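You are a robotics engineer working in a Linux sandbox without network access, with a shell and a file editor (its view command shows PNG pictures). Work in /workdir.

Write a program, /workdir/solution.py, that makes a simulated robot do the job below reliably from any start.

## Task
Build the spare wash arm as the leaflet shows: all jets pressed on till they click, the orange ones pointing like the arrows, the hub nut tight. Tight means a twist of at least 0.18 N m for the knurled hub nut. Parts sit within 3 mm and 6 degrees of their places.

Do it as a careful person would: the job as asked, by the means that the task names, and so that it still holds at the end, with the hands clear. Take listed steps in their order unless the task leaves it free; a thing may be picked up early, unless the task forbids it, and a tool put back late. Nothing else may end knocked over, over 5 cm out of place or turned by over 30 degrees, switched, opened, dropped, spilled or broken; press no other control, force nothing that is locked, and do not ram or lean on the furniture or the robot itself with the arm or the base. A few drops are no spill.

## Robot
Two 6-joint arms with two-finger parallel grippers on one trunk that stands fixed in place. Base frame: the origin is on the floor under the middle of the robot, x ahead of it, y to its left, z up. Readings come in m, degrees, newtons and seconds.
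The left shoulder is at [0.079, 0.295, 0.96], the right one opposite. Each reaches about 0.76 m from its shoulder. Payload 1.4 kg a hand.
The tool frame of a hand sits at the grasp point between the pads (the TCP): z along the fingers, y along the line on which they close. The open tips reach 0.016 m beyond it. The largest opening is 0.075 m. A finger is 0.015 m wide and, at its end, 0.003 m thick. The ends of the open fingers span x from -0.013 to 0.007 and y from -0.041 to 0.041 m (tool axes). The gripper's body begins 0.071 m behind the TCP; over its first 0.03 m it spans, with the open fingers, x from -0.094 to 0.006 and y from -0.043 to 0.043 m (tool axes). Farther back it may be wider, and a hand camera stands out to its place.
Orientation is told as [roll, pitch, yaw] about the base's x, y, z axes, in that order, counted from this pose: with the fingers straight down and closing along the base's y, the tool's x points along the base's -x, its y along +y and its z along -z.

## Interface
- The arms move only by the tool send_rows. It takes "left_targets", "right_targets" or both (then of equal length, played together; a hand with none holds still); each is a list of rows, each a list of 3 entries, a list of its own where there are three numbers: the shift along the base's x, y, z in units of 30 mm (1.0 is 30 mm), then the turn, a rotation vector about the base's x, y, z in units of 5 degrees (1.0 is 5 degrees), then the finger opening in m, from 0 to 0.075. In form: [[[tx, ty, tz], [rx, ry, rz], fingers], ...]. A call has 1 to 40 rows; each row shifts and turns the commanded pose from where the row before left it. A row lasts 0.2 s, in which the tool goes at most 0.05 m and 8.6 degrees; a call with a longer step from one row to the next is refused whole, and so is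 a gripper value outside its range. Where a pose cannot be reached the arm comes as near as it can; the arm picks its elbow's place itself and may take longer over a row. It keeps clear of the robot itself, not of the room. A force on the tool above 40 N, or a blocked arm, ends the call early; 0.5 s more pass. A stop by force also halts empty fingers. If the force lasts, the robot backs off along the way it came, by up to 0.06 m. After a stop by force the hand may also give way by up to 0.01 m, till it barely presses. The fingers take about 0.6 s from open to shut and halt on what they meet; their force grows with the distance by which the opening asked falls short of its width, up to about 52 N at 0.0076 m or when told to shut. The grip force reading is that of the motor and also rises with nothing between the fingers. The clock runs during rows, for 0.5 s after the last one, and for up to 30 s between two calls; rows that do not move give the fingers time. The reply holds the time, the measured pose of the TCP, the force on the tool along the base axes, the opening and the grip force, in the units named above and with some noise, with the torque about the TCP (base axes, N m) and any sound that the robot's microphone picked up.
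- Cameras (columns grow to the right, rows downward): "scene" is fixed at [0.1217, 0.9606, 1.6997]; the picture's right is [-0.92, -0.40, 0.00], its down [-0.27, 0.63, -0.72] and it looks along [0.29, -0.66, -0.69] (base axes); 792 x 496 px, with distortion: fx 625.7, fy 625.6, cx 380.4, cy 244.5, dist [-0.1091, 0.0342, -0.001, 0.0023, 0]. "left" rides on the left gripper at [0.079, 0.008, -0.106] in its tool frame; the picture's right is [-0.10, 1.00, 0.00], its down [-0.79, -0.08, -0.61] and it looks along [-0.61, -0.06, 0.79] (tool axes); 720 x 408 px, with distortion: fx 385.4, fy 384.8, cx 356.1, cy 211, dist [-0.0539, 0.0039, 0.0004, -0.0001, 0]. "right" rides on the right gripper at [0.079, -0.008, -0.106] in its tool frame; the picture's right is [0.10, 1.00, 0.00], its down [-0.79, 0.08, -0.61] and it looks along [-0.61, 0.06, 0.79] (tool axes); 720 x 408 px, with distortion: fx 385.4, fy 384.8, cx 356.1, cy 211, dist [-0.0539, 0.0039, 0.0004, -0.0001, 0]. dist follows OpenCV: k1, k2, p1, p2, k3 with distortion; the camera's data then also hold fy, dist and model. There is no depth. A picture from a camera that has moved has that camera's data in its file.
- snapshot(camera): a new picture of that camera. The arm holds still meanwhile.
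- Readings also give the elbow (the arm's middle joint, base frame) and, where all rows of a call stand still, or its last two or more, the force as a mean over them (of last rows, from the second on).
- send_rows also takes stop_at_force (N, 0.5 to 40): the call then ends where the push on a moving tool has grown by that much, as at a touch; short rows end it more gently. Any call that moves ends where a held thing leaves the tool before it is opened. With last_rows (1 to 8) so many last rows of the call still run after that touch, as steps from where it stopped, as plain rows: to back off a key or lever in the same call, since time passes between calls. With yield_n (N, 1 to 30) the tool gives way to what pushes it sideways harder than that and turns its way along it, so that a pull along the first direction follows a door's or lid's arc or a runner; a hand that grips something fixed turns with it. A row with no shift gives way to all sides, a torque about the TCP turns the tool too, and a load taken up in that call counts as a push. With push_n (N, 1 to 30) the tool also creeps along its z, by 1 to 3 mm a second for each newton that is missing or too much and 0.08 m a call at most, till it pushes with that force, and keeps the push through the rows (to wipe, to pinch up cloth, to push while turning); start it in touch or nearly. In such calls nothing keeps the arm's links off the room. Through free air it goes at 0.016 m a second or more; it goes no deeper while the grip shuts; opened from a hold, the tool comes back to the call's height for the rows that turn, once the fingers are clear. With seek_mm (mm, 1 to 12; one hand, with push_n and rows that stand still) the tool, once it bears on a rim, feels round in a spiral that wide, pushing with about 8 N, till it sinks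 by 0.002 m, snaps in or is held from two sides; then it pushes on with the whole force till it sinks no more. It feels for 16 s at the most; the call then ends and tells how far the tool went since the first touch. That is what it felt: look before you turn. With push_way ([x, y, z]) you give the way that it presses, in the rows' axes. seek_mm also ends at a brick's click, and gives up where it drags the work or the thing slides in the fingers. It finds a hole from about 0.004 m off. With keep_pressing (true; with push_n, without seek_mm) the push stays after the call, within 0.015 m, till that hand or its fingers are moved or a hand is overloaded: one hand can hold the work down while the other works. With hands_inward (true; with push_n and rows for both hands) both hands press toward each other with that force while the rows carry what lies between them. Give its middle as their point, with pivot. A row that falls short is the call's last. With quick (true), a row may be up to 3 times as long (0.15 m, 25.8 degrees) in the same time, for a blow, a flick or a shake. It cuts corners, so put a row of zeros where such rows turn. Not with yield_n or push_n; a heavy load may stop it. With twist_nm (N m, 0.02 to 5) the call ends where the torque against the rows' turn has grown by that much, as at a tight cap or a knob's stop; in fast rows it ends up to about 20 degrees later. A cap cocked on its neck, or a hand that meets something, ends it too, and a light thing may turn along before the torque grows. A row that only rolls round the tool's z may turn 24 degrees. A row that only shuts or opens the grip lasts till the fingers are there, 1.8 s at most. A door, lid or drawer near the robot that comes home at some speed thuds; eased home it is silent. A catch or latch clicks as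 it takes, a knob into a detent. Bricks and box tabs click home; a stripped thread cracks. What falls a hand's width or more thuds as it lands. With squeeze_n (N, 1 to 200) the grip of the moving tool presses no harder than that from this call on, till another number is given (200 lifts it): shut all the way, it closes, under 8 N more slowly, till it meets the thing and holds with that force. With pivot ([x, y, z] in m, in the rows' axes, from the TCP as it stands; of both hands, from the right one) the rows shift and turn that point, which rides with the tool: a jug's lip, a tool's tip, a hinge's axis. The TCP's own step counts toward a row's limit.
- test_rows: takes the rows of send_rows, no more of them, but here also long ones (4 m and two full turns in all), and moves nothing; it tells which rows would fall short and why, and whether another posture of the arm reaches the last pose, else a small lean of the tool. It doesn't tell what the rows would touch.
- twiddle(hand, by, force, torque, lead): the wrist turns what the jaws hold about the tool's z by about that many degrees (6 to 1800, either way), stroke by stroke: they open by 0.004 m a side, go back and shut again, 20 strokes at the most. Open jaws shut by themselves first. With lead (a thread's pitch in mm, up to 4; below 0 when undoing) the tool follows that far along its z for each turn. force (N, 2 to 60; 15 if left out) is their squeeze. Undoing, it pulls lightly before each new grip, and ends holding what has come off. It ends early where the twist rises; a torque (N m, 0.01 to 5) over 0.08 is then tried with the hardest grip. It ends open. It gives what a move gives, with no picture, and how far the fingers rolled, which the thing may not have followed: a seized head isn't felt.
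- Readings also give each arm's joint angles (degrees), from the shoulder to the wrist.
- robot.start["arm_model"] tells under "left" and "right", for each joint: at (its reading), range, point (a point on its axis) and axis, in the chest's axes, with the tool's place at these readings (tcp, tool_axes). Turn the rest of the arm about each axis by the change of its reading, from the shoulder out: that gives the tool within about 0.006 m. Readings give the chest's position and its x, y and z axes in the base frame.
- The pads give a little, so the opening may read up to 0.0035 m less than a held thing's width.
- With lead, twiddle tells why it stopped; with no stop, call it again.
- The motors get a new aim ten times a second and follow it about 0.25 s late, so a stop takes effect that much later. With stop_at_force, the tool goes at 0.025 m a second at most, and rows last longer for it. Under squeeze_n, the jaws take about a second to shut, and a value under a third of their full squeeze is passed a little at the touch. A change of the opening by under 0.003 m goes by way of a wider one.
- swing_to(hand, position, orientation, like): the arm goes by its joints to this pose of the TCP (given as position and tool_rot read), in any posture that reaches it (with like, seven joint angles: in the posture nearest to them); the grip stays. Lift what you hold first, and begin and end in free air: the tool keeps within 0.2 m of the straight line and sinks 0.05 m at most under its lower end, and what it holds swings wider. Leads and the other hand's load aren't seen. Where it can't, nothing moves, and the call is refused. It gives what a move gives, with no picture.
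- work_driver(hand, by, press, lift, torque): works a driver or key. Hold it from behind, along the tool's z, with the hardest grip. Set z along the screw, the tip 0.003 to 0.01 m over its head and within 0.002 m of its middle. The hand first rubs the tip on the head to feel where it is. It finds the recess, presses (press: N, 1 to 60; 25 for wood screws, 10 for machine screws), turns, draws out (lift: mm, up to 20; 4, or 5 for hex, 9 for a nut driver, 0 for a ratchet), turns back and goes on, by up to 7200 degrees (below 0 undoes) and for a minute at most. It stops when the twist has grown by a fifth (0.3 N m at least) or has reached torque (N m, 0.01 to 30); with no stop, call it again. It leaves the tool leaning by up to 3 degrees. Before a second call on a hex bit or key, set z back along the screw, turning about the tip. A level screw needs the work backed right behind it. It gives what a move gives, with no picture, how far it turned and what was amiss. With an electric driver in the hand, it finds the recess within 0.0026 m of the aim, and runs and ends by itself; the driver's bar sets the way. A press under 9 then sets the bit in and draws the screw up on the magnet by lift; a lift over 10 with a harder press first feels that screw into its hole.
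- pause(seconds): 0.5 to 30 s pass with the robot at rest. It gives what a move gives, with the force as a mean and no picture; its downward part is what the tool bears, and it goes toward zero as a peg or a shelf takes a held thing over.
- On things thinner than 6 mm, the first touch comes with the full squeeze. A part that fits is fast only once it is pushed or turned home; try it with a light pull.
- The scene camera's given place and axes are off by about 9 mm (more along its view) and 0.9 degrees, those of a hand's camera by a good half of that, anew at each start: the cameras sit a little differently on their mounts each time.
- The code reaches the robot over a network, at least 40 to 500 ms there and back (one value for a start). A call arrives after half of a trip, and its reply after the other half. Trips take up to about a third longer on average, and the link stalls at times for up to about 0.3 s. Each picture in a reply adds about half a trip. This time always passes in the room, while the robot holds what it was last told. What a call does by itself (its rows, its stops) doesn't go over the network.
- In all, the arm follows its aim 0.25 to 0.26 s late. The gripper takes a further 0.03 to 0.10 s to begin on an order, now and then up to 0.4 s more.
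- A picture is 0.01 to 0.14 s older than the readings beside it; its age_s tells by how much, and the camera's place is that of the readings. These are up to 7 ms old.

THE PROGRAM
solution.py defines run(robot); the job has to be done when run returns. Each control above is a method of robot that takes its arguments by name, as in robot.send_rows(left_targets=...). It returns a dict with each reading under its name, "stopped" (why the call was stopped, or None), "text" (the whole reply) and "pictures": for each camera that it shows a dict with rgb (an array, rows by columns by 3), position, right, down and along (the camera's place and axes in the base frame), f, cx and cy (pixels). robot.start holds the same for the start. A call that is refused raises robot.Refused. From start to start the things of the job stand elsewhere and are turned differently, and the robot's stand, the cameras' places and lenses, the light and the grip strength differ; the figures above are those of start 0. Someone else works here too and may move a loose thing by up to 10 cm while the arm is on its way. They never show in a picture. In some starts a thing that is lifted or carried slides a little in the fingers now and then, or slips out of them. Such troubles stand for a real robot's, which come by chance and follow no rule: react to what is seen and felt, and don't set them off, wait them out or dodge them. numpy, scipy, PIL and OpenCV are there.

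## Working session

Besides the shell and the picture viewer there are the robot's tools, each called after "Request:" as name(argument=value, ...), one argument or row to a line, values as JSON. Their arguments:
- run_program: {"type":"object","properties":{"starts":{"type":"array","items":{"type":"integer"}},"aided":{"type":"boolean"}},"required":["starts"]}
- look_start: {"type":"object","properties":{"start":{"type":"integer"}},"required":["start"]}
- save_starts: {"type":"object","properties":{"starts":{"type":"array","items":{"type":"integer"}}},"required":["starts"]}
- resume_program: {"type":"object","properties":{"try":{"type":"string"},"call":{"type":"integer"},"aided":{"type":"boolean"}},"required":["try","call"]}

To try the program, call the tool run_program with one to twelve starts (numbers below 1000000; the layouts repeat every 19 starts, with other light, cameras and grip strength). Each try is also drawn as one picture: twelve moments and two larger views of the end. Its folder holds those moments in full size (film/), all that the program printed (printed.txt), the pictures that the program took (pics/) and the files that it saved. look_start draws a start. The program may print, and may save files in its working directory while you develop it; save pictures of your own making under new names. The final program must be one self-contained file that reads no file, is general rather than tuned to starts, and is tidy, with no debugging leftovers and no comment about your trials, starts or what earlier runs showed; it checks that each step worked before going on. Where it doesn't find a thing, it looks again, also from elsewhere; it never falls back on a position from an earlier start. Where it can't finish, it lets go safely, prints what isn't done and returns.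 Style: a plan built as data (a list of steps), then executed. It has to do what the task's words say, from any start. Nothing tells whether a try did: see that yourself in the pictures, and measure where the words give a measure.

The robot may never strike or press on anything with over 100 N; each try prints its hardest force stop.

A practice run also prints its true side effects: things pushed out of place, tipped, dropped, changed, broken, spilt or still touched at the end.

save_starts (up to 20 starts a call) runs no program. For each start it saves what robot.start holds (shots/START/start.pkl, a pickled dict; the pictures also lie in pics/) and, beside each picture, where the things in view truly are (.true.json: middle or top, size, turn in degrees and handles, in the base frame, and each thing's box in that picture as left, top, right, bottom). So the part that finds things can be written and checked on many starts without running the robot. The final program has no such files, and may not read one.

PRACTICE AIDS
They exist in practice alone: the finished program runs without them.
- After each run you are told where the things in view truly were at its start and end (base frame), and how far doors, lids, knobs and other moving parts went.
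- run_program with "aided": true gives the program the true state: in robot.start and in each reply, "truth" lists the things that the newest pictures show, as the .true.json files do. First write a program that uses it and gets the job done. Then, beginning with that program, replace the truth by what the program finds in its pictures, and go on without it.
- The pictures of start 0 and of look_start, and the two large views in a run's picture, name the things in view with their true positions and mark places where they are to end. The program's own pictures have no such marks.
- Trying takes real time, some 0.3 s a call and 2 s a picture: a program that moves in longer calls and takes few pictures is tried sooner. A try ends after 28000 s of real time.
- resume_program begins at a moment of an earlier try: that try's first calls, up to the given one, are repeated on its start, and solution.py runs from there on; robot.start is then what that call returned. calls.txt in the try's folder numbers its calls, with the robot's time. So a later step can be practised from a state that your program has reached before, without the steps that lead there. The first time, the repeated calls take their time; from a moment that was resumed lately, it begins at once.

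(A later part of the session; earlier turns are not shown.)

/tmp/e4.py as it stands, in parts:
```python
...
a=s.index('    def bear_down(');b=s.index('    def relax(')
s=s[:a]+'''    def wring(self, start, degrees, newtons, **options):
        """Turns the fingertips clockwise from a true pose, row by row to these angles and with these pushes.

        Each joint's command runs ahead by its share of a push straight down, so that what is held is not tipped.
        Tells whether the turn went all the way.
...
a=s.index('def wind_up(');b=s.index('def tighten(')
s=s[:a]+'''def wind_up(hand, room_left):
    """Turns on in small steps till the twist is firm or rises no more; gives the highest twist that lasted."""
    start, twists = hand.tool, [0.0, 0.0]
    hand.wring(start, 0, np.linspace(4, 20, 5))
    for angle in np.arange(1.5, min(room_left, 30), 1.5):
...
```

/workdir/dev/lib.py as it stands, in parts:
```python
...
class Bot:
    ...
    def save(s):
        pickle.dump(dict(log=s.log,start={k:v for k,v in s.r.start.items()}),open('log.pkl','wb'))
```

Request:
run_program(
  starts=[209014,413,432,400,401,402,403,404,405,406,407,408],
)

```text
start 209014: the program ran to its end; ended at 931 s after 492 calls; force stops 0; side effects: none; picture: runs/042_start209014/film.png
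truly, at the start (base frame, m): drive jet middle [0.437, 0.244, 0.756], turned 56.0 degrees; slip ring middle [0.526, 0.185, 0.752], turned -14.0 degrees; bearing collar middle [0.509, 0.385, 0.746], turned 1.0 degrees; hub seal middle [0.421, 0.02, 0.752], turned 71.0 degrees; round jet middle [0.439, 0.167, 0.756], turned 1.0 degrees; round jet middle [0.416, 0.349, 0.749], turned -1.0 degrees; round jet middle [0.635, -0.2, 0.756], turned -161.0 degrees; round jet middle [0.591, -0.209, 0.756], turned -147.0 degrees; drive jet middle [0.51, -0.163, 0.756], turned 81.0 degrees; knurled hub nut middle [0.556, -0.287, 0.748], turned -78.0 degrees; green work board middle [0.58, 0.05, 0.744], turned -90.0 degrees; spare wash arm middle [0.615, 0.05, 0.778], turned -90.0 degrees
truly, at the end (base frame, m): drive jet middle [0.455, 0.255, 0.772], turned 89.0 degrees; slip ring middle [0.451, 0.081, 0.768], turned -55.0 degrees; bearing collar middle [0.45, 0.081, 0.778], turned -42.0 degrees; hub seal middle [0.451, 0.081, 0.788], turned 76.0 degrees; round jet middle [0.45, 0.146, 0.772], turned 0.0 degrees; round jet middle [0.45, 0.199, 0.772], turned -139.0 degrees; round jet middle [0.451, 0.016, 0.772], turned -139.0 degrees; round jet middle [0.451, -0.037, 0.772], turned -139.0 degrees; drive jet middle [0.446, -0.095, 0.772], turned -89.0 degrees; knurled hub nut middle [0.451, 0.081, 0.8], turned -50.0 degrees; spare wash arm middle [0.451, 0.081, 0.778], turned -90.0 degrees
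look round with the left hand
look round with the right hand
bring the pegs within reach
press on round jet 1
  the round jet does not lie as noted
press on round jet 2
press on round jet 3
press on round jet 4
press on drive jet 1
press on drive jet 2
bring the hub within reach
put on the slip ring
put on the bearing collar
put on the hub seal
put on the hub nut
tighten the hub nut
The hub nut holds 0.46 N m.
take the hands away
The wash arm is built.

start 413: the program ran to its end; ended at 921 s after 493 calls; force stops 0; side effects: none; picture: runs/042_start413/film.png
truly, at the start (base frame, m): drive jet middle [0.437, 0.244, 0.756], turned 56.0 degrees; slip ring middle [0.526, 0.185, 0.752], turned -14.0 degrees; bearing collar middle [0.509, 0.385, 0.746], turned 1.0 degrees; hub seal middle [0.421, 0.02, 0.752], turned 71.0 degrees; round jet middle [0.439, 0.167, 0.756], turned 1.0 degrees; round jet middle [0.416, 0.349, 0.749], turned -1.0 degrees; round jet middle [0.635, -0.2, 0.756], turned -161.0 degrees; round jet middle [0.591, -0.209, 0.756], turned -147.0 degrees; drive jet middle [0.51, -0.163, 0.756], turned 81.0 degrees; knurled hub nut middle [0.556, -0.287, 0.748], turned -78.0 degrees; green work board middle [0.58, 0.05, 0.744], turned -90.0 degrees; spare wash arm middle [0.615, 0.05, 0.778], turned -90.0 degrees
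truly, at the end (base frame, m): drive jet middle [0.452, 0.256, 0.772], turned 89.0 degrees; slip ring middle [0.447, 0.081, 0.768], turned -46.0 degrees; bearing collar middle [0.447, 0.081, 0.778], turned -43.0 degrees; hub seal middle [0.447, 0.081, 0.788], turned 77.0 degrees; round jet middle [0.447, 0.146, 0.772], turned 0.0 degrees; round jet middle [0.447, 0.199, 0.772], turned -43.0 degrees; round jet middle [0.448, 0.016, 0.772], turned -142.0 degrees; round jet middle [0.448, -0.037, 0.772], turned -148.0 degrees; drive jet middle [0.443, -0.094, 0.772], turned -90.0 degrees; knurled hub nut middle [0.448, 0.081, 0.8], turned -48.0 degrees; spare wash arm middle [0.448, 0.081, 0.778], turned -90.0 degrees
look round with the left hand
look round with the right hand
bring the pegs within reach
press on round jet 1
press on round jet 2
press on round jet 3
press on round jet 4
press on drive jet 1
press on drive jet 2
bring the hub within reach
put on the slip ring
put on the bearing collar
put on the hub seal
put on the hub nut
tighten the hub nut
The hub nut holds 0.44 N m.
take the hands away
The wash arm is built.

start 432: the program ran to its end; ended at 984 s after 526 calls; force stops 0; side effects: none; picture: runs/042_start432/film.png
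truly, at the start (base frame, m): drive jet middle [0.437, 0.244, 0.756], turned 56.0 degrees; slip ring middle [0.526, 0.185, 0.752], turned -14.0 degrees; bearing collar middle [0.509, 0.385, 0.746], turned 1.0 degrees; hub seal middle [0.421, 0.02, 0.752], turned 71.0 degrees; round jet middle [0.439, 0.167, 0.756], turned 1.0 degrees; round jet middle [0.416, 0.349, 0.749], turned -1.0 degrees; round jet middle [0.635, -0.2, 0.756], turned -161.0 degrees; round jet middle [0.591, -0.209, 0.756], turned -147.0 degrees; drive jet middle [0.51, -0.163, 0.756], turned 81.0 degrees; knurled hub nut middle [0.556, -0.287, 0.748], turned -78.0 degrees; green work board middle [0.58, 0.05, 0.744], turned -90.0 degrees; spare wash arm middle [0.615, 0.05, 0.778], turned -90.0 degrees
truly, at the end (base frame, m): drive jet middle [0.474, 0.325, 0.772], turned 90.0 degrees; slip ring middle [0.472, 0.15, 0.768], turned -7.0 degrees; bearing collar middle [0.471, 0.15, 0.778], turned -32.0 degrees; hub seal middle [0.471, 0.15, 0.788], turned 38.0 degrees; round jet middle [0.47, 0.215, 0.772], turned -7.0 degrees; round jet middle [0.469, 0.268, 0.772], turned -34.0 degrees; round jet middle [0.472, 0.085, 0.772], turned -142.0 degrees; round jet middle [0.473, 0.032, 0.772], turned -147.0 degrees; drive jet middle [0.469, -0.025, 0.772], turned -89.0 degrees; knurled hub nut middle [0.471, 0.15, 0.8], turned -41.0 degrees; spare wash arm middle [0.471, 0.15, 0.778], turned -89.0 degrees
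look round with the left hand
look round with the right hand
bring the pegs within reach
  the slip ring does not lie as noted
press on round jet 1
press on round jet 2
press on round jet 3
press on round jet 4
press on drive jet 1
press on drive jet 2
bring the hub within reach
put on the slip ring
  the slip ring slipped out of the fingers
put on the bearing collar
put on the hub seal
put on the hub nut
tighten the hub nut
The hub nut holds 0.48 N m.
take the hands away
The wash arm is built.

start 400: the program ran to its end; ended at 949 s after 438 calls; force stops 0; side effects: none; picture: runs/042_start400/film.png
truly, at the start (base frame, m): drive jet middle [0.386, 0.209, 0.756], turned -176.0 degrees; slip ring middle [0.369, 0.07, 0.752], turned 112.0 degrees; bearing collar middle [0.491, 0.108, 0.754], turned -83.0 degrees; hub seal middle [0.449, -0.325, 0.752], turned 162.0 degrees; round jet middle [0.534, 0.242, 0.749], turned -177.0 degrees; round jet middle [0.505, -0.097, 0.756], turned -102.0 degrees; round jet middle [0.564, -0.328, 0.756], turned 115.0 degrees; round jet middle [0.473, -0.162, 0.756], turned 88.0 degrees; drive jet middle [0.536, -0.385, 0.748], turned -149.0 degrees; knurled hub nut middle [0.36, -0.321, 0.756], turned 44.0 degrees
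truly, at the end (base frame, m): drive jet middle [0.471, 0.079, 0.772], turned 87.0 degrees; slip ring middle [0.466, -0.096, 0.768], turned 83.0 degrees; bearing collar middle [0.466, -0.096, 0.778], turned -112.0 degrees; hub seal middle [0.466, -0.096, 0.788], turned 118.0 degrees; round jet middle [0.466, 0.022, 0.772], turned 86.0 degrees; round jet middle [0.466, -0.031, 0.772], turned -100.0 degrees; round jet middle [0.467, -0.214, 0.772], turned 137.0 degrees; round jet middle [0.466, -0.161, 0.772], turned 93.0 degrees; drive jet middle [0.462, -0.271, 0.772], turned -89.0 degrees; knurled hub nut middle [0.466, -0.096, 0.8], turned 41.0 degrees; spare wash arm middle [0.466, -0.096, 0.778], turned -90.0 degrees
look round with the left hand
look round with the right hand
bring the pegs within reach
press on round jet 1
press on round jet 2
press on round jet 3
press on round jet 4
press on drive jet 1
press on drive jet 2
bring the hub within reach
put on the slip ring
put on the bearing collar
put on the hub seal
put on the hub nut
  the hub nut does not lie as noted
tighten the hub nut
The hub nut holds 0.48 N m.
take the hands away
The wash arm is built.

start 401: the program ran to its end; ended at 967 s after 505 calls; force stops 0; side effects: none; picture: runs/042_start401/film.png
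truly, at the start (base frame, m): drive jet middle [0.413, 0.227, 0.756], turned 71.0 degrees; slip ring middle [0.467, 0.116, 0.752], turned 89.0 degrees; bearing collar middle [0.527, 0.288, 0.752], turned -36.0 degrees; hub seal middle [0.444, 0.042, 0.752], turned -93.0 degrees; round jet middle [0.461, 0.266, 0.756], turned -100.0 degrees; round jet middle [0.388, 0.03, 0.751], turned -50.0 degrees; round jet middle [0.416, -0.331, 0.748], turned -54.0 degrees; round jet middle [0.423, -0.231, 0.756], turned -164.0 degrees; drive jet middle [0.514, -0.122, 0.756], turned 122.0 degrees; knurled hub nut middle [0.526, 0.061, 0.756], turned 1.0 degrees; green work board middle [0.58, 0.0, 0.744], turned -90.0 degrees; spare wash arm middle [0.615, 0.0, 0.778], turned -90.0 degrees
truly, at the end (base frame, m): drive jet middle [0.495, 0.022, 0.772], turned 90.0 degrees; slip ring middle [0.493, -0.153, 0.768], turned 60.0 degrees; bearing collar middle [0.493, -0.154, 0.778], turned 50.0 degrees; hub seal middle [0.493, -0.154, 0.788], turned -85.0 degrees; round jet middle [0.491, -0.035, 0.772], turned -117.0 degrees; round jet middle [0.492, -0.088, 0.772], turned -99.0 degrees; round jet middle [0.495, -0.271, 0.772], turned -41.0 degrees; round jet middle [0.494, -0.218, 0.772], turned -150.0 degrees; drive jet middle [0.491, -0.328, 0.772], turned -88.0 degrees; knurled hub nut middle [0.493, -0.153, 0.8], turned -81.0 degrees; spare wash arm middle [0.493, -0.153, 0.778], turned -89.0 degrees
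look round with the left hand
look round with the right hand
bring the pegs within reach
press on round jet 1
press on round jet 2
press on round jet 3
press on round jet 4
press on drive jet 1
press on drive jet 2
bring the hub within reach
put on the slip ring
put on the bearing collar
put on the hub seal
put on the hub nut
tighten the hub nut
The hub nut holds 0.43 N m.
take the hands away
The wash arm is built.

start 402: the program ran to its end; ended at 666 s after 365 calls; force stops 0; side effects: none; picture: runs/042_start402/film.png
truly, at the start (base frame, m): drive jet middle [0.39, 0.057, 0.756], turned 14.0 degrees; slip ring middle [0.353, 0.14, 0.752], turned -105.0 degrees; bearing collar middle [0.422, -0.046, 0.754], turned 32.0 degrees; hub seal middle [0.531, 0.263, 0.752], turned -148.0 degrees; round jet middle [0.361, -0.02, 0.756], turned -171.0 degrees; round jet middle [0.432, 0.213, 0.756], turned 48.0 degrees; round jet middle [0.45, 0.138, 0.756], turned 121.0 degrees; round jet middle [0.609, -0.357, 0.748], turned -152.0 degrees; drive jet middle [0.582, -0.258, 0.756], turned -42.0 degrees; knurled hub nut middle [0.411, -0.265, 0.756], turned 113.0 degrees; green work board middle [0.53, 0.0, 0.744], turned -90.0 degrees; spare wash arm middle [0.565, 0.0, 0.778], turned -90.0 degrees
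truly, at the end (base frame, m): drive jet middle [0.493, 0.053, 0.772], turned 90.0 degrees; slip ring middle [0.488, -0.122, 0.768], turned -145.0 degrees; bearing collar middle [0.488, -0.121, 0.778], turned 41.0 degrees; hub seal middle [0.488, -0.121, 0.788], turned 160.0 degrees; round jet middle [0.488, -0.187, 0.772], turned 159.0 degrees; round jet middle [0.488, -0.004, 0.772], turned 38.0 degrees; round jet middle [0.488, -0.057, 0.772], turned 122.0 degrees; round jet middle [0.487, -0.24, 0.772], turned -122.0 degrees; drive jet middle [0.482, -0.297, 0.772], turned -90.0 degrees; knurled hub nut middle [0.488, -0.122, 0.8], turned 121.0 degrees; spare wash arm middle [0.488, -0.122, 0.778], turned -90.0 degrees
look round with the left hand
look round with the right hand
bring the pegs within reach
press on round jet 1
press on round jet 2
press on round jet 3
press on round jet 4
press on drive jet 1
press on drive jet 2
bring the hub within reach
put on the slip ring
put on the bearing collar
put on the hub seal
put on the hub nut
tighten the hub nut
The hub nut holds 0.44 N m.
take the hands away
The wash arm is built.

start 403: the program ran to its end; ended at 706 s after 413 calls; force stops 0; side effects: none; picture: runs/042_start403/film.png
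truly, at the start (base frame, m): drive jet middle [0.324, 0.096, 0.756], turned 21.0 degrees; slip ring middle [0.36, 0.306, 0.752], turned -46.0 degrees; bearing collar middle [0.4, 0.07, 0.754], turned -90.0 degrees; hub seal middle [0.441, -0.056, 0.752], turned -165.0 degrees; round jet middle [0.391, -0.027, 0.756], turned -137.0 degrees; round jet middle [0.526, 0.312, 0.756], turned -80.0 degrees; round jet middle [0.328, 0.029, 0.756], turned -178.0 degrees; round jet middle [0.327, -0.074, 0.756], turned -27.0 degrees; drive jet middle [0.443, 0.165, 0.756], turned 58.0 degrees; knurled hub nut middle [0.308, -0.023, 0.756], turned 101.0 degrees; green work board middle [0.48, 0.05, 0.744], turned -90.0 degrees; spare wash arm middle [0.515, 0.05, 0.778], turned -90.0 degrees
truly, at the end (base frame, m): drive jet middle [0.492, -0.062, 0.772], turned -90.0 degrees; slip ring middle [0.498, 0.113, 0.768], turned -67.0 degrees; bearing collar middle [0.497, 0.113, 0.778], turned -100.0 degrees; hub seal middle [0.497, 0.113, 0.788], turned -176.0 degrees; round jet middle [0.497, 0.048, 0.772], turned -128.0 degrees; round jet middle [0.498, 0.231, 0.772], turned -115.0 degrees; round jet middle [0.498, 0.178, 0.772], turned -171.0 degrees; round jet middle [0.497, -0.005, 0.772], turned -28.0 degrees; drive jet middle [0.503, 0.288, 0.772], turned 90.0 degrees; knurled hub nut middle [0.498, 0.113, 0.8], turned 120.0 degrees; spare wash arm middle [0.498, 0.113, 0.778], turned -90.0 degrees; green work board middle [0.48, 0.05, 0.744], turned -90.0 degrees
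look round with the left hand
look round with the right hand
bring the pegs within reach
press on round jet 1
  the round jet does not lie as noted
press on round jet 2
press on round jet 3
press on round jet 4
press on drive jet 1
press on drive jet 2
bring the hub within reach
put on the slip ring
put on the bearing collar
put on the hub seal
put on the hub nut
tighten the hub nut
The hub nut holds 0.43 N m.
take the hands away
The wash arm is built.

start 404: the program ran to its end; ended at 911 s after 488 calls; force stops 0; side effects: none; picture: runs/042_start404/film.png
truly, at the start (base frame, m): drive jet middle [0.417, 0.015, 0.756], turned 35.0 degrees; slip ring middle [0.545, 0.222, 0.752], turned -13.0 degrees; bearing collar middle [0.526, 0.111, 0.754], turned -156.0 degrees; hub seal middle [0.628, -0.204, 0.752], turned -75.0 degrees; round jet middle [0.416, 0.302, 0.756], turned -108.0 degrees; round jet middle [0.493, 0.205, 0.756], turned -34.0 degrees; round jet middle [0.425, 0.12, 0.756], turned -161.0 degrees; round jet middle [0.421, -0.211, 0.756], turned 9.0 degrees; drive jet middle [0.537, -0.133, 0.756], turned 23.0 degrees; knurled hub nut middle [0.413, -0.068, 0.756], turned -55.0 degrees; green work board middle [0.58, 0.05, 0.744], turned -90.0 degrees; spare wash arm middle [0.615, 0.05, 0.778], turned -90.0 degrees
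truly, at the end (base frame, m): drive jet middle [0.487, 0.295, 0.772], turned 88.0 degrees; slip ring middle [0.481, 0.121, 0.768], turned -23.0 degrees; bearing collar middle [0.481, 0.121, 0.778], turned -133.0 degrees; hub seal middle [0.481, 0.121, 0.788], turned -49.0 degrees; round jet middle [0.482, 0.239, 0.772], turned -118.0 degrees; round jet middle [0.482, 0.186, 0.772], turned -95.0 degrees; round jet middle [0.481, 0.056, 0.772], turned -161.0 degrees; round jet middle [0.481, 0.003, 0.772], turned 28.0 degrees; drive jet middle [0.476, -0.054, 0.772], turned -90.0 degrees; knurled hub nut middle [0.481, 0.121, 0.8], turned -70.0 degrees; spare wash arm middle [0.481, 0.121, 0.778], turned -90.0 degrees
look round with the left hand
look round with the right hand
bring the pegs within reach
  the bearing collar does not lie as noted
press on round jet 1
press on round jet 2
press on round jet 3
press on round jet 4
press on drive jet 1
press on drive jet 2
bring the hub within reach
put on the slip ring
put on the bearing collar
put on the hub seal
put on the hub nut
tighten the hub nut
The hub nut holds 0.47 N m.
take the hands away
The wash arm is built.

start 405: the program ran to its end; ended at 707 s after 407 calls; force stops 0; side effects: none; picture: runs/042_start405/film.png
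truly, at the start (base frame, m): drive jet middle [0.325, 0.166, 0.756], turned 170.0 degrees; slip ring middle [0.447, 0.217, 0.752], turned 9.0 degrees; bearing collar middle [0.386, 0.316, 0.754], turned -16.0 degrees; hub seal middle [0.375, -0.002, 0.752], turned -90.0 degrees; round jet middle [0.434, 0.011, 0.756], turned -126.0 degrees; round jet middle [0.322, -0.044, 0.756], turned 90.0 degrees; round jet middle [0.325, 0.048, 0.756], turned 1.0 degrees; round jet middle [0.523, -0.22, 0.756], turned 27.0 degrees; drive jet middle [0.335, -0.121, 0.756], turned -64.0 degrees; knurled hub nut middle [0.375, -0.07, 0.756], turned -90.0 degrees; green work board middle [0.48, 0.05, 0.744], turned -90.0 degrees; spare wash arm middle [0.515, 0.05, 0.778], turned -90.0 degrees
truly, at the end (base frame, m): drive jet middle [0.476, 0.251, 0.772], turned 89.0 degrees; slip ring middle [0.468, 0.076, 0.768], turned -10.0 degrees; bearing collar middle [0.469, 0.076, 0.778], turned -67.0 degrees; hub seal middle [0.469, 0.076, 0.788], turned -70.0 degrees; round jet middle [0.469, 0.141, 0.772], turned -74.0 degrees; round jet middle [0.467, 0.011, 0.772], turned 114.0 degrees; round jet middle [0.47, 0.194, 0.772], turned 32.0 degrees; round jet middle [0.467, -0.042, 0.772], turned 49.0 degrees; drive jet middle [0.461, -0.099, 0.772], turned -91.0 degrees; knurled hub nut middle [0.468, 0.076, 0.8], turned -85.0 degrees; spare wash arm middle [0.468, 0.076, 0.778], turned -91.0 degrees; green work board middle [0.48, 0.05, 0.744], turned -90.0 degrees
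look round with the left hand
look round with the right hand
bring the pegs within reach
press on round jet 1
press on round jet 2
press on round jet 3
press on round jet 4
press on drive jet 1
press on drive jet 2
bring the hub within reach
put on the slip ring
put on the bearing collar
put on the hub seal
put on the hub nut
tighten the hub nut
The hub nut holds 0.46 N m.
take the hands away
The wash arm is built.

start 406: the program ran to its end; ended at 851 s after 474 calls; force stops 0; side effects: none; picture: runs/042_start406/film.png
truly, at the start (base frame, m): drive jet middle [0.534, -0.03, 0.756], turned -98.0 degrees; slip ring middle [0.413, 0.001, 0.752], turned 116.0 degrees; bearing collar middle [0.419, -0.123, 0.754], turned -74.0 degrees; hub seal middle [0.398, -0.28, 0.751], turned -79.0 degrees; round jet middle [0.499, 0.149, 0.756], turned 95.0 degrees; round jet middle [0.547, 0.23, 0.748], turned -131.0 degrees; round jet middle [0.493, -0.459, 0.748], turned -18.0 degrees; round jet middle [0.504, -0.132, 0.756], turned -148.0 degrees; drive jet middle [0.453, -0.36, 0.756], turned -47.0 degrees; knurled hub nut middle [0.538, -0.205, 0.756], turned -164.0 degrees
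truly, at the end (base frame, m): drive jet middle [0.5, 0.032, 0.772], turned 89.0 degrees; slip ring middle [0.495, -0.143, 0.768], turned 96.0 degrees; bearing collar middle [0.496, -0.143, 0.778], turned -55.0 degrees; hub seal middle [0.496, -0.143, 0.788], turned 11.0 degrees; round jet middle [0.495, -0.078, 0.772], turned 85.0 degrees; round jet middle [0.495, -0.025, 0.772], turned -151.0 degrees; round jet middle [0.496, -0.261, 0.772], turned 13.0 degrees; round jet middle [0.496, -0.208, 0.772], turned -147.0 degrees; drive jet middle [0.491, -0.318, 0.772], turned -90.0 degrees; knurled hub nut middle [0.496, -0.143, 0.8], turned -136.0 degrees; spare wash arm middle [0.496, -0.143, 0.778], turned -90.0 degrees
look round with the left hand
look round with the right hand
bring the pegs within reach
press on round jet 1
press on round jet 2
press on round jet 3
press on round jet 4
press on drive jet 1
press on drive jet 2
bring the hub within reach
put on the slip ring
put on the bearing collar
put on the hub seal
put on the hub nut
tighten the hub nut
The hub nut holds 0.46 N m.
take the hands away
The wash arm is built.

start 407: the program ran to its end; ended at 875 s after 497 calls; force stops 0; side effects: none; picture: runs/042_start407/film.png
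truly, at the start (base frame, m): drive jet middle [0.544, 0.166, 0.756], turned -71.0 degrees; slip ring middle [0.555, 0.425, 0.744], turned -105.0 degrees; bearing collar middle [0.521, -0.223, 0.746], turned -72.0 degrees; hub seal middle [0.441, 0.017, 0.752], turned -161.0 degrees; round jet middle [0.544, 0.21, 0.756], turned -96.0 degrees; round jet middle [0.391, 0.25, 0.749], turned -87.0 degrees; round jet middle [0.522, 0.008, 0.756], turned -103.0 degrees; round jet middle [0.468, -0.085, 0.756], turned 116.0 degrees; drive jet middle [0.508, -0.084, 0.756], turned 8.0 degrees; knurled hub nut middle [0.468, 0.122, 0.756], turned -130.0 degrees
truly, at the end (base frame, m): drive jet middle [0.498, 0.345, 0.772], turned 90.0 degrees; bearing collar middle [0.496, 0.17, 0.778], turned -32.0 degrees; round jet middle [0.495, 0.235, 0.772], turned -118.0 degrees; round jet middle [0.494, 0.288, 0.772], turned 132.0 degrees; round jet middle [0.498, 0.052, 0.772], turned -104.0 degrees; round jet middle [0.497, 0.105, 0.772], turned 110.0 degrees; drive jet middle [0.493, -0.005, 0.772], turned -89.0 degrees; knurled hub nut middle [0.496, 0.17, 0.8], turned -123.0 degrees; spare wash arm middle [0.496, 0.17, 0.778], turned -89.0 degrees
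look round with the left hand
look round with the right hand
bring the pegs within reach
press on round jet 1
press on round jet 2
press on round jet 3
press on round jet 4
press on drive jet 1
press on drive jet 2
bring the hub within reach
put on the slip ring
put on the bearing collar
put on the hub seal
put on the hub nut
tighten the hub nut
The hub nut holds 0.45 N m.
take the hands away
The wash arm is built.

start 408: the program ran to its end; ended at 871 s after 427 calls; force stops 0; side effects: none; picture: runs/042_start408/film.png
truly, at the start (base frame, m): drive jet middle [0.428, 0.394, 0.748], turned 179.0 degrees; slip ring middle [0.321, 0.001, 0.752], turned 172.0 degrees; bearing collar middle [0.369, 0.398, 0.746], turned -11.0 degrees; hub seal middle [0.437, 0.156, 0.752], turned 91.0 degrees; round jet middle [0.392, -0.022, 0.756], turned 131.0 degrees; round jet middle [0.372, 0.297, 0.756], turned 87.0 degrees; round jet middle [0.302, -0.119, 0.756], turned 145.0 degrees; round jet middle [0.326, -0.202, 0.756], turned 166.0 degrees; drive jet middle [0.449, 0.03, 0.756], turned -71.0 degrees; knurled hub nut middle [0.361, -0.26, 0.748], turned -71.0 degrees; green work board middle [0.48, 0.05, 0.744], turned -90.0 degrees; spare wash arm middle [0.515, 0.05, 0.778], turned -90.0 degrees
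truly, at the end (base frame, m): drive jet middle [0.477, 0.253, 0.772], turned 89.0 degrees; slip ring middle [0.468, 0.079, 0.768], turned -149.0 degrees; bearing collar middle [0.468, 0.078, 0.778], turned -64.0 degrees; hub seal middle [0.468, 0.079, 0.788], turned 78.0 degrees; round jet middle [0.469, 0.144, 0.772], turned 149.0 degrees; round jet middle [0.47, 0.197, 0.772], turned 66.0 degrees; round jet middle [0.467, 0.014, 0.772], turned 173.0 degrees; round jet middle [0.466, -0.039, 0.772], turned 177.0 degrees; drive jet middle [0.46, -0.096, 0.772], turned -91.0 degrees; knurled hub nut middle [0.468, 0.079, 0.8], turned -83.0 degrees; spare wash arm middle [0.468, 0.079, 0.778], turned -91.0 degrees; green work board middle [0.48, 0.05, 0.744], turned -90.0 degrees
look round with the left hand
look round with the right hand
bring the pegs within reach
press on round jet 1
press on round jet 2
press on round jet 3
  the round jet sits badly in the fingers
press on round jet 4
press on drive jet 1
press on drive jet 2
bring the hub within reach
put on the slip ring
put on the bearing collar
put on the hub seal
put on the hub nut
tighten the hub nut
The hub nut holds 0.43 N m.
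take the hands away
The wash arm is built.
```

```bash
cd /workdir; mkdir -p dev_backup_042; cp dev/p*.py dev_backup_042/; cp solution.py dev_backup_042/solution_042.py; ls runs/042_start407/film; python - <<'E'
from PIL import Image
import glob
F=sorted(glob.glob('runs/042_start407/pics/*.png'))
print(F[-24:])
n=[F[-22],F[-16],F[-14],F[-10],F[-3],F[-1]]
W=Image.new('RGB',(1440,408*3))
for i,k in enumerate(n): W.paste(Image.open(k),((i%2)*720,(i//2)*408))
W.save('/tmp/a.png')
E
```

```text
00_0s.png
01_36s.png
02_61s.png
03_102s.png
04_147s.png
05_210s.png
06_262s.png
07_364s.png
08_505s.png
09_663s.png
10_749s.png
11_875s.png
['runs/042_start407/pics/395_right.png', 'runs/042_start407/pics/397_right.png', 'runs/042_start407/pics/400_right.png', 'runs/042_start407/pics/413_right.png', 'runs/042_start407/pics/416_left.png', 'runs/042_start407/pics/418_left.png', 'runs/042_start407/pics/424_left.png', 'runs/042_start407/pics/426_left.png', 'runs/042_start407/pics/429_left.png', 'runs/042_start407/pics/444_left.png', 'runs/042_start407/pics/446_left.png', 'runs/042_start407/pics/448_left.png', 'runs/042_start407/pics/453_left.png', 'runs/042_start407/pics/456_left.png', 'runs/042_start407/pics/459_left.png', 'runs/042_start407/pics/467_left.png', 'runs/042_start407/pics/469_left.png', 'runs/042_start407/pics/479_left.png', 'runs/042_start407/pics/488_left.png', 'runs/042_start407/pics/496_left.png', 'runs/042_start407/pics/506_left.png', 'runs/042_start407/pics/517_left.png', 'runs/042_start407/pics/527_left.png', 'runs/042_start407/pics/549_left.png']
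```

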